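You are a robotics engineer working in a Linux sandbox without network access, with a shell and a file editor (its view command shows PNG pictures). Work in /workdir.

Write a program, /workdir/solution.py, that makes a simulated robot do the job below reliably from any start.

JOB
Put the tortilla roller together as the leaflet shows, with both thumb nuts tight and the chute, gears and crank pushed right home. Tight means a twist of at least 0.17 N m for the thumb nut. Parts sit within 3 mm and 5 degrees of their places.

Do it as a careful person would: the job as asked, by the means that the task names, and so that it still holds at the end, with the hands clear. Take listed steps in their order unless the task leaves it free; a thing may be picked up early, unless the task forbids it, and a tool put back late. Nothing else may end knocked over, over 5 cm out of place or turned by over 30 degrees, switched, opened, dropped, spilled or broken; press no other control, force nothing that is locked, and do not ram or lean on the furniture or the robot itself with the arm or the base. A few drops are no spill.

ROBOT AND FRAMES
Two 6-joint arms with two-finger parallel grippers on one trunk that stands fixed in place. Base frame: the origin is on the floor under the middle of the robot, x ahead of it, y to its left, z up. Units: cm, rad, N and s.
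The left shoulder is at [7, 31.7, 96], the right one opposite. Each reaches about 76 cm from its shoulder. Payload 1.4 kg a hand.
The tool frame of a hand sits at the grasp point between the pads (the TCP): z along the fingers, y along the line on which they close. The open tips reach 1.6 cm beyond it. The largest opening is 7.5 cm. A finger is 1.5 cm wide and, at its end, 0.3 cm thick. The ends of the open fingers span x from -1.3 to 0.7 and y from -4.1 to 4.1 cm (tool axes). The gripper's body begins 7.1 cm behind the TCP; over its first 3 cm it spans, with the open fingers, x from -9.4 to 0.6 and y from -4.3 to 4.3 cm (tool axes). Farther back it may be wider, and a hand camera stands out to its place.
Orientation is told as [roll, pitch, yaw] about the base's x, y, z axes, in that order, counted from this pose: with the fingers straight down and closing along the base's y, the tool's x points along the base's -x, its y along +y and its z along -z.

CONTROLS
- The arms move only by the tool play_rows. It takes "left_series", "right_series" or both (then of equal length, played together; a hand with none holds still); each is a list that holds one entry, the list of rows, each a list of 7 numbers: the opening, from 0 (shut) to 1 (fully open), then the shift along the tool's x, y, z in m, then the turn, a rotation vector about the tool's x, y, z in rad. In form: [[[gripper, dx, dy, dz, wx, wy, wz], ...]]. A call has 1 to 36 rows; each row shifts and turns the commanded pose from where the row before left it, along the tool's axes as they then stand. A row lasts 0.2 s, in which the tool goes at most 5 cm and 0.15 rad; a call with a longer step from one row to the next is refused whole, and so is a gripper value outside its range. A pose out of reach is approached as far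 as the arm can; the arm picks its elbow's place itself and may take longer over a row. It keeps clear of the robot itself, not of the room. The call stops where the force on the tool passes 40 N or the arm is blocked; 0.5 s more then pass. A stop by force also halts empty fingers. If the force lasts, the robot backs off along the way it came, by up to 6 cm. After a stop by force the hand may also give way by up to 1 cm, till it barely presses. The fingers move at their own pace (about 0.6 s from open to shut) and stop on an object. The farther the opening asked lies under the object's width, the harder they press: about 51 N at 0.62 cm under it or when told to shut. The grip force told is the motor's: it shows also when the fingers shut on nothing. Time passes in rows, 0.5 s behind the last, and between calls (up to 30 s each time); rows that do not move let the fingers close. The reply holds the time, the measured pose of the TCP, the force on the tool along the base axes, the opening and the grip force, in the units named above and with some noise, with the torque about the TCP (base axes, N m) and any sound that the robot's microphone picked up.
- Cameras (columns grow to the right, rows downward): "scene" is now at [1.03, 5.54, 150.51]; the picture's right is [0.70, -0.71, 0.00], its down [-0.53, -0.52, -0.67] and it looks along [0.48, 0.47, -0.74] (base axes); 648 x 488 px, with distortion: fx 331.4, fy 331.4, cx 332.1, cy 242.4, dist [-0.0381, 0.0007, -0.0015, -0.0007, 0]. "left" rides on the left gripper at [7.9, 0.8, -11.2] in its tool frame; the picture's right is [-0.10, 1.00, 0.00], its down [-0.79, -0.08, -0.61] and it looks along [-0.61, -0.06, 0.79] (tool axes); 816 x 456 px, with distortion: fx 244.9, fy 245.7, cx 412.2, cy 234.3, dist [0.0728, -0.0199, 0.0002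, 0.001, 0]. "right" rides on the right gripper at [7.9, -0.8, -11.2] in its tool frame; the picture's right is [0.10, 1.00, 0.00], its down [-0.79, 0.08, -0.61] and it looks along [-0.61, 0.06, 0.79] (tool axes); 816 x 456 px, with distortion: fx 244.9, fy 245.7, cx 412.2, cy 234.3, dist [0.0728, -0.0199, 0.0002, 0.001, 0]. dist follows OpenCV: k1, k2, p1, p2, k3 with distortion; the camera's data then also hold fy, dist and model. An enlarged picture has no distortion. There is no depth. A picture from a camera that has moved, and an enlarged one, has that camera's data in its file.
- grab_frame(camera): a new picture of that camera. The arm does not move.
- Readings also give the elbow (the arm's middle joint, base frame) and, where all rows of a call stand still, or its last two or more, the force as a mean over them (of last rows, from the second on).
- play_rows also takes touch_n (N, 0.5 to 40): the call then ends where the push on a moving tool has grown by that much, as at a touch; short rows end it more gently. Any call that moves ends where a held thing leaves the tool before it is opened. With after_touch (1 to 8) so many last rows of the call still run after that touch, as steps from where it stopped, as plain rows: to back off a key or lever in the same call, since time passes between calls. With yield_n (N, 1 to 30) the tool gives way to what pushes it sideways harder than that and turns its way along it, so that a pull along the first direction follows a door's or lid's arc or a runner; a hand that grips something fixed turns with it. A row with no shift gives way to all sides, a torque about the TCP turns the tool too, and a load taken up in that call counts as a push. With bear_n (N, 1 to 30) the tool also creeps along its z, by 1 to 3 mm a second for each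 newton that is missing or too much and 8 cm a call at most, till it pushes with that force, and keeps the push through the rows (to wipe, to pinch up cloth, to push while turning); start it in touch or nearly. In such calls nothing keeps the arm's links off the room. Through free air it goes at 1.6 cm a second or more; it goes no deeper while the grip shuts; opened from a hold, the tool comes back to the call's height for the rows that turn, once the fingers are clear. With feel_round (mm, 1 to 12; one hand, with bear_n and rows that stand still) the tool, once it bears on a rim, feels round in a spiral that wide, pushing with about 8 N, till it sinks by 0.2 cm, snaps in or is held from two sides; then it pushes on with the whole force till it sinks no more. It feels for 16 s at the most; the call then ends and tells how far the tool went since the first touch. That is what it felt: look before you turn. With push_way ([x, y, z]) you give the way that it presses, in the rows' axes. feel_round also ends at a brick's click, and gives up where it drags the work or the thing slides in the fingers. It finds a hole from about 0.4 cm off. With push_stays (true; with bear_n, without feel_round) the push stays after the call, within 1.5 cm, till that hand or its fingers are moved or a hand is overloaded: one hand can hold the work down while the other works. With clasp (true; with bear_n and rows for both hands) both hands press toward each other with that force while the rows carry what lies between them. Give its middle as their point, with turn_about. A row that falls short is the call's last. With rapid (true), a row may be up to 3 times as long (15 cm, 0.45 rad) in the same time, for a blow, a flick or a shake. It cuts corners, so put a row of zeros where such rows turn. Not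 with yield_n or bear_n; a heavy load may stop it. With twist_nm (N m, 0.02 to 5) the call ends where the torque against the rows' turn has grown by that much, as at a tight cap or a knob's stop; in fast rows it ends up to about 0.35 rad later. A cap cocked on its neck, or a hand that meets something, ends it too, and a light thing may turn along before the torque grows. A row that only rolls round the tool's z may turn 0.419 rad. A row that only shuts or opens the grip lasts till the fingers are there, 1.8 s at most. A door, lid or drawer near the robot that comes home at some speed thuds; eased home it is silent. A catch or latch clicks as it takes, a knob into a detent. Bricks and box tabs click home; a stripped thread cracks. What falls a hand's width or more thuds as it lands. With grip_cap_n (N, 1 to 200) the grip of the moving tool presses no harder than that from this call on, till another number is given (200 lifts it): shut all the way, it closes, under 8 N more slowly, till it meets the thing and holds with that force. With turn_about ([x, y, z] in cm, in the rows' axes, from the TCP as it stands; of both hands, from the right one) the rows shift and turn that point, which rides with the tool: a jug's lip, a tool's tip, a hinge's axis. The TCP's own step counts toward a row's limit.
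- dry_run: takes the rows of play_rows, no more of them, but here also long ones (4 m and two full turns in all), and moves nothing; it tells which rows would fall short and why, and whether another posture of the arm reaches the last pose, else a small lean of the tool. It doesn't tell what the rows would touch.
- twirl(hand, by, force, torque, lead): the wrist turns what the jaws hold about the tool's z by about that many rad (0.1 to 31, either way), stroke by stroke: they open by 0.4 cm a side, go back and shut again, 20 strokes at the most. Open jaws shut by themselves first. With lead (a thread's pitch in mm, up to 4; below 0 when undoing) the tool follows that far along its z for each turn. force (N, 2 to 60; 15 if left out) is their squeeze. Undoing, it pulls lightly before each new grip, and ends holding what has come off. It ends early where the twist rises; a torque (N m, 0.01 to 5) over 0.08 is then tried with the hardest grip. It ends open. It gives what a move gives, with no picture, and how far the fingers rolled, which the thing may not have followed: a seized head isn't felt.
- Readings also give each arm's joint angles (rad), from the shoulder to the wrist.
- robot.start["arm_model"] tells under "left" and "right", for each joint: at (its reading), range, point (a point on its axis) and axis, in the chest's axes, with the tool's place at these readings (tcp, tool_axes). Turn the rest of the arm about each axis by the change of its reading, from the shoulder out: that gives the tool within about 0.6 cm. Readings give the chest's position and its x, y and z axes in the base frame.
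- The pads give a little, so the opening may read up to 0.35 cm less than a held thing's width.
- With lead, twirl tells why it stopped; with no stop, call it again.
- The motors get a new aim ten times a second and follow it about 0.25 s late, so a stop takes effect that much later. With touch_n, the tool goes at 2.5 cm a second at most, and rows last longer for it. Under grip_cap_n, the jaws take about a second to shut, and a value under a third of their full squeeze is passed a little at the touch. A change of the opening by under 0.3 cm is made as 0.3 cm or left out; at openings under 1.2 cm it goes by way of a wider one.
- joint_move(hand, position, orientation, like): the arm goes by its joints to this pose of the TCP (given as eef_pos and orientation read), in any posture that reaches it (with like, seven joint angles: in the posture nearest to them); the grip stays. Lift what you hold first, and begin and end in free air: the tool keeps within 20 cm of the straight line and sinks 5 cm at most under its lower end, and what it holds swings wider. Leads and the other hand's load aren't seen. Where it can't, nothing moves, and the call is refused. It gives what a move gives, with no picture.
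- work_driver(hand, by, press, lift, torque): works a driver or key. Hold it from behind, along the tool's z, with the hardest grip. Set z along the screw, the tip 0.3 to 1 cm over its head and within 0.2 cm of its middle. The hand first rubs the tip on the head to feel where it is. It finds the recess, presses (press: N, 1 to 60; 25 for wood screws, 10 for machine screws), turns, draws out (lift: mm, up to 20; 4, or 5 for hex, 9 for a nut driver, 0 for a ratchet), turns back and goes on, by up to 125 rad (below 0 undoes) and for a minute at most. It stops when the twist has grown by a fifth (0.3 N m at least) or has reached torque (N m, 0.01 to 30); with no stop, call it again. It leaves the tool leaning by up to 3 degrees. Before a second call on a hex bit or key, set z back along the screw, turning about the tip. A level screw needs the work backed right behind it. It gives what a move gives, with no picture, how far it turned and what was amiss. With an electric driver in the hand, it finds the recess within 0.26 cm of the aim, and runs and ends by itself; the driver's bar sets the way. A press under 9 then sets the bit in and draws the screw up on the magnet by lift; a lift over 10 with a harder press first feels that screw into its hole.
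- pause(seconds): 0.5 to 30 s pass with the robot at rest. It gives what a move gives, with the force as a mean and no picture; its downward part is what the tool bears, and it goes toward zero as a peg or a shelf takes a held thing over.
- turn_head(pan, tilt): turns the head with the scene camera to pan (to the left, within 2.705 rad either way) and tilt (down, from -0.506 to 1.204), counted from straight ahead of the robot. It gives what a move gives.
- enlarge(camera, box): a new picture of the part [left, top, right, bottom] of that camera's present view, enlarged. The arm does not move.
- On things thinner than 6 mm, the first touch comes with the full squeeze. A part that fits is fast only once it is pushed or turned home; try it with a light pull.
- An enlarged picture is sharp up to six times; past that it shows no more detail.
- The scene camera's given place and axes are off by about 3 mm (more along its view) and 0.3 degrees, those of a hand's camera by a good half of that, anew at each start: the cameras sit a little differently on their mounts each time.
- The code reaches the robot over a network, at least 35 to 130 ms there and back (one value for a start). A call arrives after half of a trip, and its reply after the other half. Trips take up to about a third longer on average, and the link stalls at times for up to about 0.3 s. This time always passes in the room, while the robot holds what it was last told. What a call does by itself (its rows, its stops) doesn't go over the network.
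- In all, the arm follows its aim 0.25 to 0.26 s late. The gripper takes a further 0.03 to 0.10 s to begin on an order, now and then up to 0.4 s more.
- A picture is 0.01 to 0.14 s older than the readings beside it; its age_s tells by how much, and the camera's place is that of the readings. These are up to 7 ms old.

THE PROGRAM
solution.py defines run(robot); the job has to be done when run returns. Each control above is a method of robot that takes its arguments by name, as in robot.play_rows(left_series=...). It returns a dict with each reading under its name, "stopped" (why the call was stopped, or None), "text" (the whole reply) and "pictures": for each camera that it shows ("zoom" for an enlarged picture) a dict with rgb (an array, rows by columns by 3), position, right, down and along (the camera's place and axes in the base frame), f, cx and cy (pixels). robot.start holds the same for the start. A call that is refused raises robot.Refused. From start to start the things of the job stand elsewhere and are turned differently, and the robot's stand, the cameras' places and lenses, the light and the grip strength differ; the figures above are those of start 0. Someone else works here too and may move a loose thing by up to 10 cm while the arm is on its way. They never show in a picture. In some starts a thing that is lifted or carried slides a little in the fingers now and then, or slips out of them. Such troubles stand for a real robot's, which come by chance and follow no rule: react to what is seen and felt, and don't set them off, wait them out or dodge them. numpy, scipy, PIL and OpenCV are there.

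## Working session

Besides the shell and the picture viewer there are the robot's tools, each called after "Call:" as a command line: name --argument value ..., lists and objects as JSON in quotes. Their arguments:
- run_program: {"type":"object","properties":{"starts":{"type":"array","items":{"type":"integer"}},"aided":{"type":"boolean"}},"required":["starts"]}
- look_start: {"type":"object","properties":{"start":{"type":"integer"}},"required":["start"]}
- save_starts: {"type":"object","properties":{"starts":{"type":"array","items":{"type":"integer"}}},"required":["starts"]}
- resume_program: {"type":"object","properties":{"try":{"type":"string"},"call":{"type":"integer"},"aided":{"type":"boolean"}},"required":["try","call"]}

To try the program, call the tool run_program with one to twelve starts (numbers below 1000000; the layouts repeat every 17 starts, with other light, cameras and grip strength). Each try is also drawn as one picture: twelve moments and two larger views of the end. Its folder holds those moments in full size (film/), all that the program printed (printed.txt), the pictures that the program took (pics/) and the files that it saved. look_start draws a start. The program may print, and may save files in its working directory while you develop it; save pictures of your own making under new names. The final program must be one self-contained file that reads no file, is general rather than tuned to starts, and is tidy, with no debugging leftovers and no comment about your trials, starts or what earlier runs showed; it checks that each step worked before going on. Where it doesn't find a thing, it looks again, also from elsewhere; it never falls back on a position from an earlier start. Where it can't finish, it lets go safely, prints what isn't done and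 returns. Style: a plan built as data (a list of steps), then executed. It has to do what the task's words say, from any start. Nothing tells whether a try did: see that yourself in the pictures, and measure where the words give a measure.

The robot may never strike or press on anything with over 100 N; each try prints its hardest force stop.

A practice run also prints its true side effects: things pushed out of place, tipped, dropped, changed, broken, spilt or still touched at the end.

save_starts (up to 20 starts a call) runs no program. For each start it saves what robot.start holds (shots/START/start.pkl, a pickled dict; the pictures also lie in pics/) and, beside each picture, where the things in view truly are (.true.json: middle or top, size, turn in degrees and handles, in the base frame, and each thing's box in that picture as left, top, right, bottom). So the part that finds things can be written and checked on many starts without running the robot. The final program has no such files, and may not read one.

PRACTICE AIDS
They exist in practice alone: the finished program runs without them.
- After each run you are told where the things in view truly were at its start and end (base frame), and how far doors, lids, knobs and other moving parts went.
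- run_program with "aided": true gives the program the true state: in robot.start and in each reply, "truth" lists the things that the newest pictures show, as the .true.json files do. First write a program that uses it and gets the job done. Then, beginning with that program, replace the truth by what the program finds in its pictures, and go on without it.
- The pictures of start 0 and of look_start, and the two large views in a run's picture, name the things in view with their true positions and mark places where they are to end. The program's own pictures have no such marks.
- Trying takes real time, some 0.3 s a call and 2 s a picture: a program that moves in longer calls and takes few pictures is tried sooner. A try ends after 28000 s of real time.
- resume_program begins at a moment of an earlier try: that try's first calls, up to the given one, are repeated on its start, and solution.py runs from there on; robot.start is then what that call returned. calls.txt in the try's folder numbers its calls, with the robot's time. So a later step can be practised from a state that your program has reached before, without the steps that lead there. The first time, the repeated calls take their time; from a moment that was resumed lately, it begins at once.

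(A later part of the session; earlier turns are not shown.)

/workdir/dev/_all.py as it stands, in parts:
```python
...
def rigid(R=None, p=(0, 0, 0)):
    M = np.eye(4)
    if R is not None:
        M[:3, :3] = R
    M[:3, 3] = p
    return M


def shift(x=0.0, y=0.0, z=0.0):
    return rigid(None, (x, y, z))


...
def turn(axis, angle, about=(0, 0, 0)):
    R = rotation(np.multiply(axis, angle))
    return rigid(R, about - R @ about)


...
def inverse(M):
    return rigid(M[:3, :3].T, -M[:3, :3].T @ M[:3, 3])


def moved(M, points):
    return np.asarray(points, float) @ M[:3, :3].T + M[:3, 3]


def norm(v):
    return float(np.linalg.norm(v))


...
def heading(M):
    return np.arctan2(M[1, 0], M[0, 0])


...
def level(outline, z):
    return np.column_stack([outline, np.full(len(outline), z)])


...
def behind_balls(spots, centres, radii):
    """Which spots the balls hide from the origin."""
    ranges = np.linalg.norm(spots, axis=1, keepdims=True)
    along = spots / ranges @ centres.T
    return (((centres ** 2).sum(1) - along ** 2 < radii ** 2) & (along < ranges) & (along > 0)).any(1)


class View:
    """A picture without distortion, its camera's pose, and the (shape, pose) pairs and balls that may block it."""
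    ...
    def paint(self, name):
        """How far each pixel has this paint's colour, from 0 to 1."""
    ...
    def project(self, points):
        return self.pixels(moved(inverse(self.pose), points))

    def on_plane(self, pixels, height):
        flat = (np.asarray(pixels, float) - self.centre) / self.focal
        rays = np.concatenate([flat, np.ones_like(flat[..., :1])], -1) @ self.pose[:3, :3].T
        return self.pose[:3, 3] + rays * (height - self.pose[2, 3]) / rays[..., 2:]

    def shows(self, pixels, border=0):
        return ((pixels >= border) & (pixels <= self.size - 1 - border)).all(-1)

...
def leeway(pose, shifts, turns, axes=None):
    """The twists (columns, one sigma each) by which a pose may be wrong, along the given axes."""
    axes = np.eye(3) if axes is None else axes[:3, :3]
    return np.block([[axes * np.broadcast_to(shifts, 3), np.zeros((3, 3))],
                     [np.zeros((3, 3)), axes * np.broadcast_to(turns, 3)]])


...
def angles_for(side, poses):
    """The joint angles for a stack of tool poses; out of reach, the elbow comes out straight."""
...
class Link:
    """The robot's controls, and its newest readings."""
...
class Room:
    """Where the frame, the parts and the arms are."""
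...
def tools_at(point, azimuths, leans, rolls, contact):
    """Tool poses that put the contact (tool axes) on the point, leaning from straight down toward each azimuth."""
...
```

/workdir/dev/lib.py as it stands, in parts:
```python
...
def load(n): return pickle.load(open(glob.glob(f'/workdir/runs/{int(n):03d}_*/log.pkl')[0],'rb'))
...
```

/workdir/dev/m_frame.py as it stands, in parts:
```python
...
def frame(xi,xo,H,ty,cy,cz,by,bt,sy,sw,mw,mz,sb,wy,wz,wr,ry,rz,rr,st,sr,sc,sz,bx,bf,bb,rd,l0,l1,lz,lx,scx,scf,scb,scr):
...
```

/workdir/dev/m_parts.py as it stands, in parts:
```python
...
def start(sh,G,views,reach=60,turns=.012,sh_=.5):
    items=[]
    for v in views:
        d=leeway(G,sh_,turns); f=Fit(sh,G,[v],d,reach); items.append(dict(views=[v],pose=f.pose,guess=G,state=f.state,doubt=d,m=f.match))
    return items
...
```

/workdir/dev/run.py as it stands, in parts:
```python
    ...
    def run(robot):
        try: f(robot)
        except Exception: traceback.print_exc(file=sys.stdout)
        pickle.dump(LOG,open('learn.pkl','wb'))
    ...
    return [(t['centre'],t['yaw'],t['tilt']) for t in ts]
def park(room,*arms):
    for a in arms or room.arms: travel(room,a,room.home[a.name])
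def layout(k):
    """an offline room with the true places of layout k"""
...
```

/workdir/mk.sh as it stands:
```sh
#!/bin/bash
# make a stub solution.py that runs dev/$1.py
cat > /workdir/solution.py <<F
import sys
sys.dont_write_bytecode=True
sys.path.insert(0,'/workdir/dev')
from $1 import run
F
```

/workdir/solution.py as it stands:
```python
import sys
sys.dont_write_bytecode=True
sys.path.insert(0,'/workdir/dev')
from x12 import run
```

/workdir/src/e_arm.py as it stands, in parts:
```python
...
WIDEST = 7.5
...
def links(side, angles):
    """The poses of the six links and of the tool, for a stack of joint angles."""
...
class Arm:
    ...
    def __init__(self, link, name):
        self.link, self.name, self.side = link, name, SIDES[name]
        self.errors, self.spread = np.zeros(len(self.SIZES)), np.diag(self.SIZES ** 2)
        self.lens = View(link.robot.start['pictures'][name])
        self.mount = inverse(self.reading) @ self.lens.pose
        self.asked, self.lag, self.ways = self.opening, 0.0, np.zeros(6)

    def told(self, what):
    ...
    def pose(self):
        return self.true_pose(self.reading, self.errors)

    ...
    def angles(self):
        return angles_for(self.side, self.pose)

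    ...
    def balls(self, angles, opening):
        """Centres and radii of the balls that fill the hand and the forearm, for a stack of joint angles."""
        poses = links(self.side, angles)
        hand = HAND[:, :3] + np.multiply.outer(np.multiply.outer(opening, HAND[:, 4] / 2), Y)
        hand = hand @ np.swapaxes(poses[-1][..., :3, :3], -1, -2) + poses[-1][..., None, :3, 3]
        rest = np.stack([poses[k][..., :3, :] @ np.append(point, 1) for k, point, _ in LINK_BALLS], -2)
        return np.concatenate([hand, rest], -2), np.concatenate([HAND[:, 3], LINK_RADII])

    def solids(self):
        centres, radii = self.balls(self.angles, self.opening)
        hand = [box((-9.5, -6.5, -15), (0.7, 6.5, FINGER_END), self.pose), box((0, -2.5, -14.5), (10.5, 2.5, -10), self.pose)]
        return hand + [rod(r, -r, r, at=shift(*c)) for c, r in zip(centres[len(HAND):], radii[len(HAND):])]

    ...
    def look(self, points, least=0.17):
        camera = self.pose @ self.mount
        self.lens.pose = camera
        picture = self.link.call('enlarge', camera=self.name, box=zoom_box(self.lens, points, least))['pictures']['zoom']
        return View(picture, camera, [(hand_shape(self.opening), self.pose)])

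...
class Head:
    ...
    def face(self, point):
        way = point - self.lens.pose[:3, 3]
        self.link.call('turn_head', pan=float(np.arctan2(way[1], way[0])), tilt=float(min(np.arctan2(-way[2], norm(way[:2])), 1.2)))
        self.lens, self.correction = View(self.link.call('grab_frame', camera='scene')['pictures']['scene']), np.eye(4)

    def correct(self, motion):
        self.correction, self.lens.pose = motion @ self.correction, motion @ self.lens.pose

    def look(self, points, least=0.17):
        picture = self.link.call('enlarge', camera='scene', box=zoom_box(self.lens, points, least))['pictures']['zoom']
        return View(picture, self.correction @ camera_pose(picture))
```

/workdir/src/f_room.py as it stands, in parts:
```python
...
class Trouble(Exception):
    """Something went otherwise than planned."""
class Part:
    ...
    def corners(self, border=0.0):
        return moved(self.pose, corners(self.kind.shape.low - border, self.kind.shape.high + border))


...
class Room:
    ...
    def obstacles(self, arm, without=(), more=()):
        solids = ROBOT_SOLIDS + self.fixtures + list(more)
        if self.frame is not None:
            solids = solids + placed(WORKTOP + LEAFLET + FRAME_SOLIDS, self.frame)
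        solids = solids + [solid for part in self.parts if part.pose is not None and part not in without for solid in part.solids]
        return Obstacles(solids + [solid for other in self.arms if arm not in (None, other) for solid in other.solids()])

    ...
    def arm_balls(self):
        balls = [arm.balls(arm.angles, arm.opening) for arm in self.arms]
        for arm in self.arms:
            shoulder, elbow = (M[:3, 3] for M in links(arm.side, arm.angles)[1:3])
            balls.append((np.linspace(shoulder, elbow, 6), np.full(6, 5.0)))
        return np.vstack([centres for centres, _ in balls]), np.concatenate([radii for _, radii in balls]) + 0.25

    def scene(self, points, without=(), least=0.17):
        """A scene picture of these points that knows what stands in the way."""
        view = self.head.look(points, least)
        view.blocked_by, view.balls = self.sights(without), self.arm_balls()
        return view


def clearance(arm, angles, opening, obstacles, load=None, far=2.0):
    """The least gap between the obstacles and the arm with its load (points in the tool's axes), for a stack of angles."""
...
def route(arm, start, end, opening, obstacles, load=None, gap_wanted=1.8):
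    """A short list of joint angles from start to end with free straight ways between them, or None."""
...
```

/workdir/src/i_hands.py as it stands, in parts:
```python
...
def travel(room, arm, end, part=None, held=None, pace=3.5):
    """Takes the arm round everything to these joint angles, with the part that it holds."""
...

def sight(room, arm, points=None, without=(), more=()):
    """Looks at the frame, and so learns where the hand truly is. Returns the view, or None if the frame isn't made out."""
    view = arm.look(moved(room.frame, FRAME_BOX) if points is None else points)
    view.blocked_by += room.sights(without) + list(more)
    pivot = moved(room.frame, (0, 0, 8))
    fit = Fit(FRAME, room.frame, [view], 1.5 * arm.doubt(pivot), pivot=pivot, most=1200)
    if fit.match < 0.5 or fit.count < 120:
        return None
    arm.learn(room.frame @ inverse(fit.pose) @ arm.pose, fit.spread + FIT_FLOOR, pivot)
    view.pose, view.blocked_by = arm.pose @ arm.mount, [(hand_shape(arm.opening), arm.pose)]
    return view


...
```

```bash
cd /workdir; for f in x3 x4 x5 x6 x7 x8 x9 x10 x11 x12 t7 t8 t9; do echo "#### $f"; cat dev/$f.py; done
```

```text
#### x3
from run import *
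@guarded
def run(robot):
    room=unsnap(robot,10,'chute'); F=room.frame; part=room.parts[0]
    a=min(room.arms,key=lambda a:norm(a.pose[:3,3]-F[:3,3])); print(a.name,rel(room,a.pose))
    a.grip(0)
    T=tools_at(moved(part.pose,(0,-5.5,.95)),[heading(F)+np.pi/2],[55*DEG],[0],np.array([.6,0,1.55]))[0][0]
    travel(room,a,angles_for(a.side,T@shift(z=-3))); a.glide(T,.5); VERB[0]=1
    for k in range(18):
        a.glide(shift(*F[:3,1]*.5-Z*.03)@a.pose,.25)
        if k%2 or k>8: 
            v=room.scene(part.corners(2),[part]); v.blocked_by.append((FRAME,F)); part.pose=Fit(CHUTE.shape,part.pose,[v],leeway(F,(.1,1,.05),.01,F)).pose; print(rel(room,part.pose))
        if norm(a.force)>30: break
    a.glide(a.pose@shift(z=-4),1); snap(room,'chute2')
#### x4
from run import *
@guarded
def run(robot):
    room=unsnap(robot,12,'plain'); F=room.frame; room.parts[1].pose=F@shift(0,AXLE_Y,AXLE_HEIGHT)@turn(X,.1)
    for part,y in ((room.parts[2],-AXLE_Y),):
        entries=[Entry([F@shift(0,y,z)@M for z in(13.9,*np.linspace(12.2,AXLE_HEIGHT+drop,5))],drop*1.5,drop=drop) for drop in(0,.3,.6,.9,1.2,1.5) for M in spins(X,36)]
        VERB[0]=0
        c,e=pick(room,part,chooser(room,part,entries)); a=c.arm
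        c.bring(e.poses[0]); c.align(e.poses[0],.08); print(rel(room,c.pose)); VERB[0]=1
        a.home_in(c.tool_for(e.poses[1]),.06,pace=.5); print(rel(room,c.pose)); c.measure(); print(rel(room,c.pose))
        a.glide(c.tool_for(e.poses[-1]),.4,touch_n=10); print(rel(room,c.pose)); c.measure(); print(rel(room,c.pose)); c.let_go(.5)
        part.pose=shift(z=TABLE+AXLE_HEIGHT-part.pose[2,3])@part.pose
        snap(room,part.kind.name.split()[0])
        refit(room,a,part,(.2,.2,.3),.02); print(rel(room,part.pose))
    park(room); photo(room,moved(F,FRAME_BOX*1.4),'end'); snap(room,'rollers')
#### x5
from run import *
@guarded
def run(robot):
    room=unsnap(robot,10,'cal'); F=room.frame; a=room.arms[0]; rng=np.random.default_rng(1); log=[]
    T=tools_at(moved(F,(-8,-2,22)),[-.3],[.6],[0.3],np.zeros(3))[0][0]
    travel(room,a,angles_for(1,T))
    C=a.reading; C0=C.copy()
    for k in range(150):
        size=rng.choice([.1,.2,.4,.8,1.5]); d=unit(rng.normal(size=3)-(C[:3,3]-C0[:3,3])*.4)*size
        if k%3==0: d=np.eye(3)[np.argmax(abs(d))]*d
        n=int(rng.choice([1,2,4])) if size<1 else int(rng.choice([3,6]))
        rows=[[1.0,*map(float,C[:3,:3].T@d/100/n),0,0,0]]*n
        C=shift(*d)@C
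        r=a.link.call('play_rows',left_series=[rows])
        log.append(dict(C=C,R=a.reading,n=n,d=d,q=r['left_joint angles'],f=r['left_wrist_force'],t=r['time']))
    pickle.dump(log,open('log.pkl','wb'))
#### x6
from run import *
@guarded
def run(robot):
    room=unsnap(robot,14,'rollers'); F=room.frame
    room.parts[5].pose=shift(44.4+.37,46.4-.49,74.8)@turn(Y,np.pi/2)
    for part,x in ((room.parts[4],-STUD_X),(room.parts[3],STUD_X)):
        entries=[Entry([F@shift(x,0,z)@M for z in(13.8,12.8,11.5,10.3)]) for M in BAR.alike]
        VERB[0]=0
        c,e=pick(room,part,chooser(room,part,entries)); a=c.arm
        c.bring(shift(z=1.5)@e.poses[0]); c.align(e.poses[0],.1); c.align(e.poses[1],.06); print(rel(room,c.pose)); VERB[0]=1
        a.glide(c.tool_for(shift(z=-.2)@e.poses[-1]),.3,touch_n=8); print(rel(room,c.pose))
        if c.pose[2,3]>TABLE+10.7:
            r=a.link.call('play_rows',**{a.name+'_series':[[[0.]*7]*3]},bear_n=10,feel_round=4,push_way=list(map(float,-a.pose[2,:3]))); print(r['text'][:600]); print(rel(room,c.pose))
        c.measure(); print(rel(room,c.pose)); c.let_go()
        refit(room,a,part,(.2,.2,.3),.02); print(rel(room,part.pose))
        park(room,a); snap(room,f'bar{x>0:d}')
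    photo(room,moved(F,FRAME_BOX*1.4),'end'); snap(room,'bars')
#### x7
from run import *
def stroke_plan(room,arm,part,point,contact):
    az=np.arange(180,-180,-5)*DEG+np.arctan2(point[1]-30*arm.side,point[0]-6); best=None; obs=room.obstacles(arm,[part])
    for lean in np.arange(-55,56,5)*DEG:
      for roll in (0,np.pi):
        if lean<0: continue
        tools=tools_at(point,az,[lean],[roll],contact)[0]; q=angles_for(arm.side,tools)
        ok=(arm.slack(q)>.08)&(clearance(arm,q,3.3,obs)>.15)
        n=0
        for k,o in enumerate(ok):
            n=n+1 if o else 0
            if n and (best is None or n-lean*6>best[0]): best=(n-lean*6,lean,roll,az[k-n+1:k+1])
    return best
@guarded
def run(robot):
    room=unsnap(robot,15,'bar0'); F=room.frame; x=-STUD_X
    room.parts[4].pose=F@shift(x,0,10.3); part=room.parts[9]
    entries=[Entry([F@shift(x,0,z)@M for z in(15,13.9,13.0)]) for M in NUT.alike]
    c,e=pick(room,part,chooser(room,part,entries)); a=c.arm
    c.bring(shift(z=1)@e.poses[0]); c.align(e.poses[0],.1); c.align(e.poses[1],.06); print(rel(room,c.pose)); snap(room,'over'); VERB[0]=1
    down=lambda: list(map(float,-a.pose[2,:3]))
    r=a.link.call('play_rows',**{a.name+'_series':[[[0.]*7]*10]},bear_n=4,push_way=down()); print(rel(room,c.pose))
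    c.measure(); print(rel(room,c.pose))
    p=c.pose[:3,3]; T=a.pose
    a.play([turn(Z,-k*.1,p)@T for k in range(1,6)]); print(rel(room,c.pose)); c.measure(); print(rel(room,c.pose))
    part.pose=c.pose; a.grip(3.3); z=c.pose[2,3]-TABLE
    contact=np.array([-.1,0,1.1])
    _,lean,roll,az=stroke_plan(room,a,part,moved(F,(x,0,12.3+1.25)),contact); print('stroke',lean/DEG,roll,az[[0,-1]]/DEG)
    a.glide(shift(z=2.5)@a.pose); 
    v=sight(room,a,np.vstack([part.corners(1),moved(F,FRAME_BOX)])); 
    refit(room,a,part,(.1,.1,.3),.02); print('nut',rel(room,part.pose)); z=part.pose[2,3]-TABLE
    snap(room,'on')
    tools=lambda z,az: tools_at(moved(F,(x,0,z+1.25)),az,[lean],[roll],contact)[0]
    travel(room,a,angles_for(a.side,tools(z+2.5,az[:1])[0])); sight(room,a); a.home_in(tools(z,az[:1])[0])
    n=int(abs(az[-1]-az[0])/.13)+3; way=az[0]+(az[-1]-az[0])*eased(n); back=az[-1]+(az[0]-az[-1])*eased(n)
    for k in range(6):
        a.grip(0); st=a.play(list(tools(z,way)),twist_nm=.25); a.grip(3.3); print(k,rel(room,a.pose)[:22])
        sight(room,a); refit(room,a,part,(.05,.05,.2),.02); print('nut',rel(room,part.pose)); z=part.pose[2,3]-TABLE
        if st: break
        a.play(list(tools(z,back))); a.home_in(tools(z,az[:1])[0],.1)
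    snap(room,'six')
#### x8
from x7 import *
@guarded
def run(robot):
    room=unsnap(robot,16,'six'); F=room.frame; x=-STUD_X; part=room.parts[9]; a=room.arms[0]; z=12.5
    contact=np.array([-.1,0,1.1]); part.pose=F@shift(x,0,z)
    _,lean,roll,az=stroke_plan(room,a,part,moved(F,(x,0,12.3+1.25)),contact)
    tools=lambda z,az: tools_at(moved(F,(x,0,z+1.25)),az,[lean],[roll],contact)[0]
    n=int(abs(az[-1]-az[0])/.1)+3; way=az[0]+(az[-1]-az[0])*eased(n); back=az[-1]+(az[0]-az[-1])*eased(n)
    tw=.25; stops=0
    for k in range(16):
        a.grip(0); T0=a.pose; VERB[0]=1; st=a.play(list(tools(z,way)),twist_nm=tw)
        print(k,tw,'turned',turn_of(a.pose@inverse(T0))/DEG)
        if st: r=a.link.call('pause',seconds=.6); print(r['left_wrist_torque'],r['left_mean force']); VERB[0]=0
        VERB[0]=0; T1=a.pose
        a.grip(3.3)
        v=sight(room,a,np.vstack([part.corners(1),moved(F,FRAME_BOX)])); v=a.look(part.corners(1.)); f=Fit(NUT.shape,part.pose,[v],leeway(F,(.01,.01,.2),.003)); part.pose=f.pose; print('nut',rel(room,part.pose)); z=max(part.pose[2,3]-TABLE,12.3)
        if st:
            stops+=1
            if stops==1: snap(room,'tight')
            tw=[.25,.25,.35,.5,.7,1.,1.4][min(stops,6)]
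            if stops>6: break
        here=az[0]+np.clip(turn_of(T1@inverse(T0))[2],az[-1]-az[0],0)
        a.play(list(tools(z,here+(az[0]-here)*eased(int(abs(here-az[0])/.13)+2)))); a.home_in(tools(z,az[:1])[0],.12,1)
#### x9
from run import *
def go_view(room,a,target,dists,price,gapw=2.5):
    q,cams=viewpoints(room,a,target,dists,gapw)
    c=np.linalg.norm((q-a.angles)*JOINT_LEVERS,axis=1)/60+.1/a.slack(q)+price((cams-target)/np.linalg.norm(cams-target,axis=1,keepdims=True))
    travel(room,a,q[np.argmin(c)])
def spin_fit(shape,pose,view,shifts,n=6):
    fs=[]
    for k in range(n):
        G=pose@turn(X,k*np.pi/2/n); fs.append(Fit(shape,G,[view],leeway(G,shifts,(.12,.004,.004),G),most=299))
    print([(round(f.match,2),round(turn_of(inverse(pose)@f.pose)[0]/DEG)) for f in fs])
    b=max(fs,key=lambda f:f.match); return Fit(shape,b.pose,[view],leeway(b.pose,shifts,(.05,.004,.004),b.pose))
STUB=Shape(lathe([(0.6, -8.6), (0.6, -8.5)], 24, at=ALONG_X), prism(rectangle(-0.425, 0.425, -0.425, 0.425), -10.6, -8.6, at=ALONG_X))
@guarded
def run(robot):
    room=unsnap(robot,17,'tight'); F=room.frame; a=room.arms[0]; room.parts[9].pose=F@shift(-STUD_X,0,12.3)
    a.glide(shift(z=3)@a.pose); a.asked=5
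    views=[]
    for want in ((-.5,-.4,.75),(-.85,-.3,.4)):
        go_view(room,a,moved(F,(-9.6,0,AXLE_HEIGHT)),(19,22),lambda d:-4*d@F[:3,:3]@unit(want))
        sight(room,a); v=a.look(moved(F,corners((-11,-3,8.5),(-8,3,10.5)))); v.blocked_by.append((FRAME,F)); views.append(v)
        print('cam',rel(room,v.pose))
        for p,y in ((room.parts[1],AXLE_Y),(room.parts[2],-AXLE_Y)):
            f=spin_fit(STUB,F@shift(0,y,AXLE_HEIGHT),v,(.15,.06,.06)); print(rel(room,f.pose)); p.pose=f.pose
    g=room.parts[6]
    for s in (1,-1):
        go_view(room,a,g.centre,(17,20),lambda d:-4*np.minimum(s*d@g.pose[:3,0],.75))
        v=a.look(g.corners(1.)); views.append(v); print('cam',moved(inverse(g.pose),v.pose[:3,3]))
        G=Fit(GEAR.shape,g.pose,[v],leeway(g.pose,(.5,.5,.2),(.005,.005,.05))).pose
        f=spin_fit(GEAR.shape,G,v,(.1,.1,.1),14); print(f.pose[:3,3],turn_of(inverse(g.pose)@f.pose)/DEG); views.append(f.pose)
    g.pose=f.pose
    for v in views:
        if isinstance(v,View): v.blocked_by=[]
    pickle.dump(views,open('log.pkl','wb')); snap(room,'seen')
#### x10
from run import *
def bear(a,way,n,rows=6,**k):
    r=a.link.call('play_rows',**{a.name+'_series':[[[a.asked/WIDEST]+[0.]*6]*rows]},bear_n=n,push_way=list(map(float,way@a.pose[:3,:3])),**k); return r
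def push_home(room,a,part,face,inward,force):
    F=room.frame; best=None; obs=room.obstacles(a)
    for tilt in np.arange(-70,71,5)*DEG:
      for lean in (8,16,24,32):
        z=rotation(F[:3,0]*tilt)@-Z; R=np.array([inward,np.cross(z,inward),z]).T
        T=rigid(R,face)@turn(Y,lean*DEG)@shift(-.6,0,-1.35)
        q=angles_for(a.side,np.array([shift(*inward*d)@T for d in(-1.2,-.3,1.4)])); s=a.slack(q).min()
        g=clearance(a,q,1.4,room.obstacles(a,[part,room.parts[1],room.parts[2]])).min()
        c=.12/s+.25/(g+.12)+lean/60 if s>.05 and g>.05 else 99
        if best is None or c<best[0]: best=(c,T,tilt/DEG,lean)
    print('push',best[0],best[2:]); T=best[1]; a.grip(1.4)
    travel(room,a,angles_for(a.side,shift(*inward*-1.2)@T)); sight(room,a); a.home_in(shift(*inward*-.6)@T,.1)
    for n in force:
        bear(a,inward,n,8); print(n,rel(room,a.pose@shift(.6,0,1.35)))
    a.glide(shift(*inward*-1.5)@a.pose)
@guarded
def run(robot):
    room=unsnap(robot,18,'seen'); F=room.frame; a=room.arms[0]; g=room.parts[6]
    room.parts[1].pose=F@shift(0,2.1,9.56)@turn(X,43.5*DEG); room.parts[2].pose=F@shift(0,-2.1,9.56)@turn(X,1.5*DEG)
    R=room.parts[1].pose
    entries=[Entry([R@shift(x)@M for x in(-12.8,-11.75,-10.75)]) for M in GEAR.alike]
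    c,e=pick(room,g,chooser(room,g,entries)); a=c.arm
    c.bring(e.poses[0]); c.align(e.poses[0],.15); c.align(e.poses[1],.06); print(rel(room,c.pose)); snap(room,'near'); VERB[0]=1
    bear(a,F[:3,0],6,8); print(rel(room,c.pose))
    if (inverse(F)@c.pose)[0,3]<-11.1:
        bear(a,F[:3,0],10,3,feel_round=4); print(rel(room,c.pose))
    c.measure(); print(rel(room,c.pose)); c.let_go(.5); sight(room,a); refit(room,a,g,(.1,.2,.1),.02); print(rel(room,g.pose)); snap(room,'half')
    x=(inverse(F)@g.pose)[0,3]
    push_home(room,a,g,moved(R,(x-.8,0,0)),F[:3,0],(4,8,14,20,28))
    snap(room,'gear')
#### x11
from x10 import *
@guarded
def run(robot):
    room=unsnap(robot,19,'near'); F=room.frame; a=room.arms[0]; g=room.parts[6]; R=room.parts[1].pose
    c=Carry(room,g,Hold(a,inverse(g.pose)@a.pose,4.0,0))
    M=min((R@M for M in GEAR.alike),key=lambda M:norm(turn_of(inverse(M)@g.pose))); at=lambda x:shift(*F[:3,0]*x)@M
    a.home_in(c.tool_for(at(-13)),.1); c.align(at(-13),.1); print(rel(room,c.pose)); VERB[0]=1
    a.home_in(c.tool_for(at(-11.9)),.08,2,pace=.4); print(rel(room,c.pose))
    a.bear(F[:3,0],5,8); print(rel(room,c.pose))
    if (inverse(F)@c.pose)[0,3]<-10.7:
        a.bear(F[:3,0],10,3,feel_round=4); print(rel(room,c.pose))
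    if (inverse(F)@c.pose)[0,3]<-10.7: return
    for n in (5,10,16,24,30):
        a.bear(F[:3,0],n,8); print(n,rel(room,c.pose))
    c.let_go(.5); a.glide(shift(*-F[:3,0]*4)@a.pose); sight(room,a); g.pose=at(-9.5); refit(room,a,g,(.1,.2,.1),.02); print(rel(room,g.pose)); snap(room,'gear')
#### x12
from run import *
def push_pose(room,a,part,face,inward):
    F=room.frame; best=None; obs=room.obstacles(a,[part]+[p for p in room.parts if p.kind in(PLAIN,FORMING)])
    for tilt in np.arange(-70,71,5)*DEG:
      for lean in (10,20,30,40):
        z=rotation(F[:3,0]*tilt)@-Z; R=np.array([inward,np.cross(z,inward),z]).T
        T=rigid(R,face)@turn(Y,lean*DEG)@shift(-.6,0,-1.45)
        q=angles_for(a.side,np.array([shift(*inward*d)@T for d in(-1.2,-.3,.8)])); s=a.slack(q).min()
        g=clearance(a,q,1.5,obs).min()
        c=.12/s+.25/(g+.12)+lean/100 if s>.05 and g>.05 else 99
        if best is None or c<best[0]: best=(c,T,tilt/DEG,lean,g)
    print('push',best[0],best[2:]); return best[1]
@guarded
def run(robot):
    room=unsnap(robot,20,'gear'); F=room.frame; a=room.arms[0]; g=room.parts[6]; R=room.parts[1].pose; inward=F[:3,0]; VERB[0]=1
    a.glide(shift(*-inward*3+Z*2)@a.pose); a.grip(1.5)
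    def see():
        v=sight(room,a); v=a.look(g.corners(1.)); v.blocked_by+=room.sights([g])+[(FRAME,F)]
        g.pose=Fit(GEAR.shape,g.pose,[v],leeway(g.pose,(.3,.02,.02),(.03,.003,.003),g.pose)).pose; print('gear',(inverse(F)@g.pose)[:3,3])
    T=push_pose(room,a,g,moved(R,(-10.8,0,0)),inward)
    travel(room,a,angles_for(a.side,shift(*inward*-2.2)@T)); see(); a.home_in(shift(*inward*-.6)@T,.1)
    for n in (3,6,10,16,24,32):
        a.bear(inward,n,8); print(n,(inverse(F)@a.pose@shift(.6,0,1.45))[:3,3]); see()
    a.bear(inward,1,6); a.glide(shift(*inward*-2.5)@a.pose); see()
    park(room,a); snap(room,'gear')
#### t7
from run import *
out={}
ims=[]
for k in range(17):
    S=pickle.load(open(f'/workdir/shots/{k}/start.pkl','rb')); v=View(S['pictures']['scene'])
    g=(v.paint('green')>.5).astype(np.uint8); n,lab,st,cen=cv2.connectedComponentsWithStats(cv2.dilate(g,np.ones((5,5))))
    best=None
    for j in np.argsort(-st[1:,4])[:3]+1:
        p=v.on_plane(cen[j],TABLE+5)
        for yaw in range(-130,-20,10):
            G=shift(p[0],p[1],TABLE)@turn(Z,yaw*DEG)
            f=Fit(FRAME,G,[v],leeway(G,(4,4,.1),(.002,.002,.08)),most=250)
            s=f.match*min(f.count,200)
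            if best is None or s>best[0]: best=(s,f)
    f=best[1]; out[k]=f.pose; print(k,f.pose[:3,3].round(1),round(heading(f.pose)/DEG,1),round(f.match,2),f.count)
    im=draw(v,[(FRAME,f.pose)],s=2,txt=str(k)); c=(v.project(moved(f.pose,(0,0,5)))*2).astype(int); im=cv2.copyMakeBorder(im,200,200,200,200,0); ims.append(im[c[1]+50:c[1]+350,c[0]+0:c[0]+400])
pickle.dump(out,open('/workdir/dev/frames.pkl','wb')); show(ims,5,310)
#### t8
from run import *
lib.LEAFLET[:]=[box((-32, 0, 0), (32, 20, 32), shift(0, 21.5, 0) @ turn(X, -20 * DEG))]
for k in range(17):
    room=layout(k); s=f'{k} n={len(room.parts)} '
    for p in list(room.parts):
        c=[pick_costs(room,a,p,p.pose) for a in room.arms]; n=[int(np.isfinite(x).sum()) for x in c]
        A=inverse(room.frame)@p.pose
        if min(x.min() for x in c)>2.5: s+=f'{p.kind.name}{A[:2,3].round()} {heading(A)/DEG:.0f} {n} {min(x.min() for x in c):.1f} | '
        room.parts.remove(p)
    print(s,[ (t['name'][-7:],moved(inverse(room.frame),t['centre']).round(),t['yaw']) for t in room.things if 'leaf' in t['name']])
#### t9
from run import *
class R: start={}
room=unsnap(R,18,'seen'); F=room.frame; L=load(18); V=L[:2]
def stub(h,c,cl,end,sh,r=.6):
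    sq=lambda a: rectangle(-a,a,-a,a)
    return Shape(lathe([(r, sh), (r, -8.3)], 24, at=ALONG_X), loft([level(sq(h-c),end),level(sq(h),end+cl),level(sq(h),sh)], at=ALONG_X))
for v in V: v.blocked_by=[(FRAME,F)]
P=[F@shift(0,2.1,9.56)@turn(X,43.5*DEG),F@shift(0,-2.1,9.56)@turn(X,1.5*DEG)]
def score(p,show_=False):
    S=stub(*p); t=0
    for G in P:
        f=Fit(S,G,V,leeway(G,(.15,.05,.05),(.03,.001,.001),G),most=299); t+=f.match
        if show_: print(rel(room,f.pose),f.match); ims.extend(draw(v,[(S,f.pose)],s=2) for v in V)
    return t
p=np.array([.425,.1,.1,-10.65,-8.6,.6]); best=score(p)
for step in (.04,.02,.01,.005):
    for it in range(2):
      for j in (0,1,2,3,5):
        for s in (-1,1):
            while 1:
                q=p.copy(); q[j]+=s*step; sc=score(q)
                if sc>best: p,best=q,sc
                else: break
    print(p,best)
ims=[]; score(p,True); show([im[200:800,300:1400] for im in ims],2,780)
```

View /workdir/start0/pics/000_scene.png

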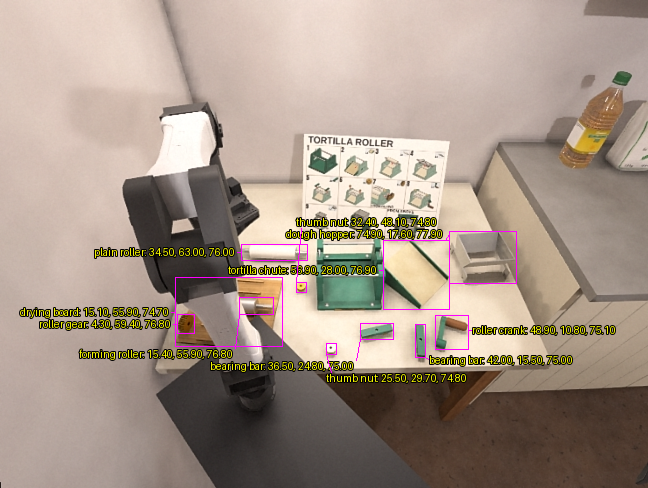

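```bash
cd /workdir; ls runs; ls pics | head -50; cat runs/021*/printed.txt | tail -30; cat shots/1/pics/000_scene.true.json | python -c "
import json,sys
d=json.load(sys.stdin)
for t in d['things']: print({k:v for k,v in t.items() if k not in ('box',)})"
```

```text
002_start1
003_start0
004_start1
005_start1
006_start1
007_start1
008_start1
009_start1
010_start1
011_start1
012_start1
013_start1
014_start1
015_start1
016_start1
017_start1
018_start1
019_start1
020_start1
021_start1
a.png
b.png
c.png
d.png
m0.png
m1.png
m2.png
v.png
w.png
   fit#9 frame m=0.43 n=535 d=[-0.07 -0.41 -0.02] [ 0.  -0.  -0.2] 0.1s
   fit#10 gear m=0.00 n=0 d=[0. 0. 0.] [0. 0. 0.] 0.0s
gear [-9.52   2.134  9.466]
   call21 left {'bear_n': 24} p=[56.7, 18.09, 82.6] f=[-13.1, 26.2, 8.8] tq=[-0.26, 0.24, -1.27] o=1.45 g=0.0  
24 [-10.167   3.14    8.991]
   fit#11 frame m=0.34 n=682 d=[-0.17 -0.7   0.01] [-0.2  0.1 -0.6] 0.1s
   fit#12 gear m=0.00 n=0 d=[0. 0. 0.] [0. 0. 0.] 0.0s
gear [-9.52   2.134  9.466]
Traceback (most recent call last):
  File "/workdir/dev/run.py", line 47, in run
    try: f(robot)
         ~^^^^^^^
  File "/workdir/dev/x12.py", line 23, in run
    a.bear(inward,n,8); print(n,(inverse(F)@a.pose@shift(.6,0,1.45))[:3,3]); see()
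    ~~~~~~^^^^^^^^^^^^
  File "/workdir/dev/_all.py", line 911, in bear
    return self.link.call('play_rows', **{self.name + '_series': [[[self.asked / WIDEST] + [0.0] * 6] * rows]}, bear_n=force,
           ~~~~~~~~~~~~~~^^^^^^^^^^^^^^^^^^^^^^^^^^^^^^^^^^^^^^^^^^^^^^^^^^^^^^^^^^^^^^^^^^^^^^^^^^^^^^^^^^^^^^^^^^^^^^^^^^^^
  File "/workdir/dev/run.py", line 20, in call_logged
    r=_call(self,control,**a); CALLS[0]+=1
  File "/workdir/dev/_all.py", line 722, in call
    reply = getattr(self.robot, control)(**arguments)
Refused: 32 is not a number from 1 to 30
{'name': 'tortilla chute', 'centre': [59.4, -10.7, 76.9], 'size': [13.4, 14.5, 5.8], 'yaw': -92.0, 'tilt': 0, 'foot_top_z': [74.0, 79.8]}
{'name': 'plain roller', 'centre': [64.6, 35.9, 76.8], 'size': [20.6, 4.0, 4.0], 'yaw': -87.0, 'tilt': 6, 'foot_top_z': [74.6, 79.0]}
{'name': 'forming roller', 'centre': [57.4, 35.1, 76.8], 'size': [21.6, 4.0, 4.0], 'yaw': -87.0, 'tilt': 6, 'foot_top_z': [74.6, 79.0]}
{'name': 'bearing bar', 'centre': [69.0, 6.9, 75.0], 'size': [1.8, 8.0, 2.0], 'yaw': -161.0, 'tilt': 0, 'foot_top_z': [74.0, 76.0]}
{'name': 'bearing bar', 'centre': [36.7, 12.9, 75.0], 'size': [1.8, 8.0, 2.0], 'yaw': -118.0, 'tilt': 0, 'foot_top_z': [74.0, 76.0]}
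{'name': 'roller gear', 'centre': [47.0, 42.5, 76.8], 'size': [1.6, 4.0, 4.0], 'yaw': -55.0, 'tilt': 0, 'foot_top_z': [74.8, 78.8]}
{'name': 'roller gear', 'centre': [36.5, 26.2, 76.0], 'size': [1.6, 4.0, 4.0], 'yaw': -37.0, 'tilt': 0, 'foot_top_z': [74.0, 78.0]}
{'name': 'roller crank', 'centre': [38.6, -25.3, 75.1], 'size': [6.6, 2.2, 8.8], 'yaw': -92.0, 'tilt': 90, 'foot_top_z': [74.0, 76.2]}
{'name': 'dough hopper', 'centre': [54.3, -29.0, 77.9], 'size': [12.8, 12.8, 7.8], 'yaw': -119.0, 'tilt': 0, 'foot_top_z': [74.0, 81.8]}
{'name': 'thumb nut', 'centre': [37.8, 6.0, 74.8], 'size': [2.3, 2.3, 1.6], 'yaw': -88.0, 'tilt': 0, 'foot_top_z': [74.0, 75.6]}
{'name': 'thumb nut', 'centre': [41.1, -8.3, 74.8], 'size': [2.3, 2.3, 1.6], 'yaw': 109.0, 'tilt': 0, 'foot_top_z': [74.0, 75.6]}
{'name': 'drying board', 'centre': [57.2, 35.3, 74.7], 'size': [23.0, 20.4, 1.4], 'yaw': -87.0, 'tilt': 0, 'foot_top_z': [74.0, 75.4]}
```

```bash
cd /workdir; cat > src/j_find.py <<'F'


# ---------------------------------------------------------------- finding things

TABLE_LOW, TABLE_HIGH = np.array([-46.0, -25.0]), np.array([47.0, 32.0])
TABLE_SPOTS = level(np.stack(np.meshgrid(*map(np.arange, TABLE_LOW, TABLE_HIGH, (3, 3))), -1).reshape(-1, 2), 1)
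MAP_SCALE = 12
PARKS = np.array([(swing, *folded, 0, 0) for swing in np.arange(-4, 5) * 0.3
                  for folded in ((-0.75, 2.45, 1.3), (-0.3, 2.2, 1.2), (0.1, 1.65, 1.3), (0.45, 1.1, 1.3))])


def find_frame(view):
    """The frame's pose, tried at each of the largest green patches, or None."""
    green = cv2.dilate((view.paint('green') > 0.5).astype(np.uint8), np.ones((5, 5), np.uint8))
    _, _, patches, middles = cv2.connectedComponentsWithStats(green)
    fits = []
    for k in np.argsort(-patches[1:, 4])[:3] + 1:
        spot = view.on_plane(middles[k], TABLE + 5)
        for yaw in np.arctan2(spot[1], spot[0]) + np.arange(-150, -29, 10) * DEG:
            guess = shift(spot[0], spot[1], TABLE) @ turn(Z, yaw)
            fits.append(Fit(FRAME, guess, [view], leeway(guess, (4, 4, 0.1), (0.002, 0.002, 0.08)), most=250))
    best = max(fits, key=lambda fit: fit.match * min(fit.count, 200), default=None)
    return best.pose if best and best.match > 0.55 and best.count > 60 else None


def locate_frame(room):
    """Finds the frame in the scene camera's picture, turning the head until it shows."""
    head = room.head
    for bearing in (None, 0, 0.8, -0.8, 0.4, -0.4):
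        if bearing is not None:
            head.face(np.array([55 * np.cos(bearing), 55 * np.sin(bearing), TABLE]))
        guess = find_frame(head.lens)
        if guess is None:
            continue
        head.face(guess[:3, 3])
        view = room.scene(moved(guess, corners((-11, -12, 0), (11, 12, 15))))
        fit = Fit(FRAME, guess, [view], leeway(guess, (1, 1, 0.3), (0.005, 0.005, 0.03)), most=1200)
        if fit.match > 0.6:
            room.frame = shift(*fit.pose[:2, 3], TABLE) @ turn(Z, heading(fit.pose))
            head.correct(room.frame @ inverse(fit.pose))
            return
    raise Trouble('the frame is nowhere to be seen')


def hidden_by(room, arm, angles, spots):
    eye = room.head.lens.pose[:3, 3]
    centres, radii = arm.silhouette(angles, arm.opening)
    return behind_balls(spots - eye, centres - eye, radii + 1.5)


def clear_the_view(room, unseen):
    """Parks each arm where it hides the least of the table's spots that haven't been seen."""
    spots = moved(room.frame, TABLE_SPOTS)
    weights = np.where(unseen, 1, 0.03) * np.where(TABLE_SPOTS[:, 1] < 20, 1, 0.2)
    for arm in room.arms:
        free = PARKS[clearance(arm, PARKS, WIDEST, room.obstacles(arm), far=6) > 5]
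        prices = [weights[hidden_by(room, arm, angles, spots)].sum() + norm(angles - PARKS[17]) for angles in free]
        if len(free):
            arm.home = free[np.argmin(prices)]
            park(room, arm)
    return unseen & np.any([hidden_by(room, arm, arm.angles, spots) for arm in room.arms], axis=0)


def table_map(room):
    """Enlarged pictures of the table, joined into one that looks straight down with the machine's axes."""
    eye = room.head.lens.pose[:3, 3]
    low, high = TABLE_LOW - 4, TABLE_HIGH + 4
    size = ((high - low) * MAP_SCALE).astype(int)
    camera = rigid(room.frame[:3, :3] * [1, -1, -1], eye)
    nadir = moved(inverse(room.frame), eye)
    lens = {'f': MAP_SCALE * nadir[2], 'cx': (nadir[0] - low[0]) * MAP_SCALE, 'cy': (high[1] - nadir[1]) * MAP_SCALE}
    columns, rows = np.meshgrid(np.arange(size[0]), np.arange(size[1]))
    points = moved(room.frame, np.stack([low[0] + columns / MAP_SCALE, high[1] - rows / MAP_SCALE, 0 * rows], -1))
    total, weight = 0, 1e-6
    xs, ys = np.linspace(low[0], high[0], 4), np.linspace(low[1], high[1], 3)
    for x0, x1 in zip(xs, xs[1:]):
        for y0, y1 in zip(ys, ys[1:]):
            tile = room.head.look(moved(room.frame, corners((x0 - 1, y0 - 1, 0), (x1 + 1, y1 + 1, 0))))
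            pixels = tile.project(points).astype(np.float32)
            inside = np.clip(np.minimum(pixels, tile.size - 1 - pixels).min(-1, keepdims=True), 0, 30)
            total = total + inside * cv2.remap(tile.rgb, pixels, None, cv2.INTER_CUBIC)
            weight = weight + inside
    view = View({'rgb': np.uint8(total / weight), **lens}, camera)
    view.balls = room.arm_balls()
    return view
F
python - <<'F'
import re
p='/workdir/src/e_arm.py'; s=open(p).read()
s=s.replace('''    def solids(self):
        centres, radii = self.balls(self.angles, self.opening)''','''    def silhouette(self, angles, opening):
        """The same balls with those of the upper arm, for one set of joint angles."""
        centres, radii = self.balls(angles, opening)
        upper_arm = np.linspace(*(M[:3, 3] for M in links(self.side, angles)[1:3]), 6)
        return np.vstack([centres, upper_arm]), np.append(radii, np.full(6, 5.0))

    def solids(self):
        centres, radii = self.balls(self.angles, self.opening)''')
s=s.replace("self.asked, self.lag, self.ways = self.opening, 0.0, np.zeros(6)","self.asked, self.lag, self.ways = self.opening, 0.0, np.zeros(6)\n        self.home, self.calibrated = self.angles, False")
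open(p,'w').write(s)
p='/workdir/src/f_room.py'; s=open(p).read()
s=s.replace('''        balls = [arm.balls(arm.angles, arm.opening) for arm in self.arms]
        for arm in self.arms:
            shoulder, elbow = (M[:3, 3] for M in links(arm.side, arm.angles)[1:3])
            balls.append((np.linspace(shoulder, elbow, 6), np.full(6, 5.0)))
''','''        balls = [arm.silhouette(arm.angles, arm.opening) for arm in self.arms]
''')
open(p,'w').write(s)
p='/workdir/src/i_hands.py'; s=open(p).read()
s=s.replace('''def sight(room''','''def park(room, arm):
    if norm(arm.angles - arm.home) > 0.1:
        travel(room, arm, arm.home)


def sight(room''')
open(p,'w').write(s)
p='/workdir/dev/run.py'; s=open(p).read()
s=s.replace("def park(room,*arms):\n    for a in arms or room.arms: travel(room,a,room.home[a.name])\n","")
open(p,'w').write(s)
F
cat > dev/t12.py <<'F'
from run import *
print(links(1,PARKS[16:20])[-1][:,:3,3], links(1,PARKS[16:20])[2][:,:3,3])
for k in range(17):
    room=layout(k); room.parts=[]; S=room.link.robot.start; room.link.readings.update(S)
    F=find_frame(room.head.lens); spots=moved(room.frame,TABLE_SPOTS); out=[]
    w=np.where(TABLE_SPOTS[:, 1] < 20, 1, 0.2)
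    for arm in room.arms:
        free = PARKS[clearance(arm, PARKS, WIDEST, room.obstacles(arm), far=6) > 5]
        prices = [w[hidden_by(room, arm, angles, spots)].sum() + norm(angles - PARKS[17]) for angles in free]
        q=free[np.argmin(prices)]; way=route(arm,arm.angles,q,7.5,room.obstacles(arm))
        out.append((len(free),q[:2],round(min(prices),1),way and len(way),arm.pose[:3,3].round()))
    print(k,norm(F[:3,3]-room.frame[:3,3])<.5,*out)
F
cd dev; python t12.py | grep -v fit#
```

```text
[[ 14.062  30.     93.695]
 [ 21.878  30.     94.788]
 [ 33.586  30.     99.472]
 [ 46.507  30.    101.99 ]] [[ -9.999  30.    115.32 ]
 [  0.197  30.    121.226]
 [ 10.636  30.    122.273]
 [ 19.485  30.    119.776]]
0 True (19, array([1.2 , 0.45]), np.float64(111.6), 2, array([ 16.,  54., 102.])) (19, array([ 0. , -0.3]), np.float64(0.0), 2, array([ 40., -30.,  88.]))
1 True (9, array([0.3 , 0.45]), np.float64(4.4), 2, array([ 29.,  16., 102.])) (18, array([-0.3, -0.3]), np.float64(0.3), 2, array([ 27.,  -6., 102.]))Traceback (most recent call last):
  File "/workdir/dev/t12.py", line 12, in <module>
    print(k,norm(F[:3,3]-room.frame[:3,3])<.5,*out)
                 ~^^^^^^
TypeError: 'NoneType' object is not subscriptable
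```

```bash
cd /workdir/dev; cat > t12.py <<'F'
from run import *
for x,z,lean in ((15,103,.2),(20,102,.1),(26,102,.1),(34,104,.2),(46,106,.5),(20,125,1.2)):
    T=tools_at(np.array([x,30,z]),[0],[lean],[0],np.zeros(3))[0]; q=angles_for(1,T)[0]; print(q,links(1,q)[2][:3,3])
for k in range(17):
    S=pickle.load(open(f'/workdir/shots/{k}/start.pkl','rb')); v=View(S['pictures']['scene']); F=pickle.load(open('frames.pkl','rb'))[k]
    f=Fit(FRAME,F,[v],leeway(F,(1,1,.1),(.002,.002,.02)),most=250)
    G=find_frame(v); print(k,round(f.match,2),f.count,G is not None and (gap(F,G).round(2)),round((heading(F)-np.arctan2(F[1,3],F[0,3]))/DEG))
F
python t12.py | grep -v fit#
```

```text
[ 0.    -0.665  2.04   1.567 -0.     0.   ] [ -8.287  30.    116.784]
[ 0.    -0.407  1.973  1.475 -0.     0.   ] [ -2.453  30.    120.248]
[ 0.    -0.183  1.819  1.406 -0.     0.   ] [  3.183  30.    121.962]
[ 0.     0.041  1.527  1.373 -0.     0.   ] [  9.094  30.    122.382]
[ 0.     0.242  1.264  1.136 -0.     0.   ] [ 14.324  30.    121.636]
[ 0.    -0.786  1.43   1.298 -0.     0.   ] [-10.691  30.    114.652]
0 0.77 208 [-0.   -0.01 -0.02 -0.   -0.   -0.  ] -88
1 0.61 193 [-0.09 -0.43  0.07  0.   -0.    0.04] -98
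2 0.41 191 False -100
3 0.77 206 [ 0.03 -0.01 -0.01  0.   -0.    0.  ] -88
4 0.75 195 [ 0.01 -0.01 -0.02  0.   -0.    0.  ] -99
5 0.61 202 [ 0.01  0.01  0.01  0.   -0.    0.  ] -98
6 0.6 202 [ 0.08 -0.17 -0.07  0.   -0.    0.01] -95
7 0.75 209 [ 0.02 -0.01 -0.01 -0.    0.    0.  ] -94
8 0.73 191 [-0.01 -0.03 -0.02 -0.    0.   -0.  ] -99
9 0.73 197 [-0.01 -0.07 -0.03 -0.    0.   -0.01] -98
10 0.6 205 [-0.01 -0.02  0.   -0.   -0.   -0.01] -99
11 0.74 200 [ 0.01  0.05 -0.02  0.    0.    0.01] -98
12 0.8 207 [-0.   -0.01 -0.   -0.   -0.   -0.  ] -107
13 0.62 207 [-0.05 -0.79  0.08  0.   -0.    0.04] -88
14 0.8 194 [-0.01  0.06 -0.01  0.    0.    0.01] -99
15 0.79 196 [ 0.01  0.01 -0.    0.   -0.    0.  ] -98
16 0.79 194 [-0.01 -0.01  0.    0.   -0.   -0.  ] -99
```

```bash
cd /workdir; python - <<'F'
p='/workdir/src/j_find.py'; s=open(p).read()
s=s.replace("for folded in ((-0.75, 2.45, 1.3), (-0.3, 2.2, 1.2), (0.1, 1.65, 1.3), (0.45, 1.1, 1.3))])","for folded in ((-0.66, 2.0, 1.4), (-0.4, 1.95, 1.42), (-0.1, 1.7, 1.4), (0.24, 1.26, 1.14))])")
s=s.replace("best.match > 0.55 and best.count > 60","best.match > 0.35 and best.count > 60")
a=s.index("def locate_frame"); b=s.index("def hidden_by")
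s=s[:a]+'''def register(room):
    """Corrects the scene camera's pose by what it sees of the frame."""
    view = room.scene(moved(room.frame, corners((-11, -12, 0), (11, 12, 15))))
    fit = Fit(FRAME, room.frame, [view], leeway(room.frame, 0.6, (0.005, 0.005, 0.02)), most=1200)
    if fit.match > 0.6 and fit.count > 250:
        room.head.correct(room.frame @ inverse(fit.pose))
        return True
    return False


def locate_frame(room):
    """Finds the frame in the scene camera's picture; if it doesn't show, folds the arms away and looks around."""
    head = room.head
    for bearing in (None, 0, 0.8, -0.8, 0.4, -0.4):
        if bearing is not None:
            for arm in room.arms:
                arm.home = PARKS[17]
                park(room, arm)
            head.face(np.array([55 * np.cos(bearing), 55 * np.sin(bearing), TABLE]))
        head.lens.balls = room.arm_balls()
        room.frame = find_frame(head.lens)
        if room.frame is not None:
            room.frame[:3] = (shift(*room.frame[:2, 3], TABLE) @ turn(Z, heading(room.frame)))[:3]
            head.face(room.frame[:3, 3])
            clear_the_view(room, np.ones(len(TABLE_SPOTS), bool))
            if register(room):
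                return
            room.frame = None
    raise Trouble('the frame is nowhere to be seen')


'''+s[b:]
s=s.replace("far=6) > 5]","far=5) > 4]")
open(p,'w').write(s)
F
cat > dev/x13.py <<'F'
from run import *
@guarded
def run(robot):
    room=Room(Link(robot)); locate_frame(room)
    print(room.frame[:3,3],heading(room.frame)/DEG,[a.home[:2] for a in room.arms])
    v=table_map(room); cv2.imwrite('map.png',v.rgb[:,:,::-1]); v.smooth=v.tones=None
    room.link.robot=None; pickle.dump((room,v,room.link.readings.get('truth')),open('log.pkl','wb'))
F
./mk.sh x13
```

```text
(no output)
```

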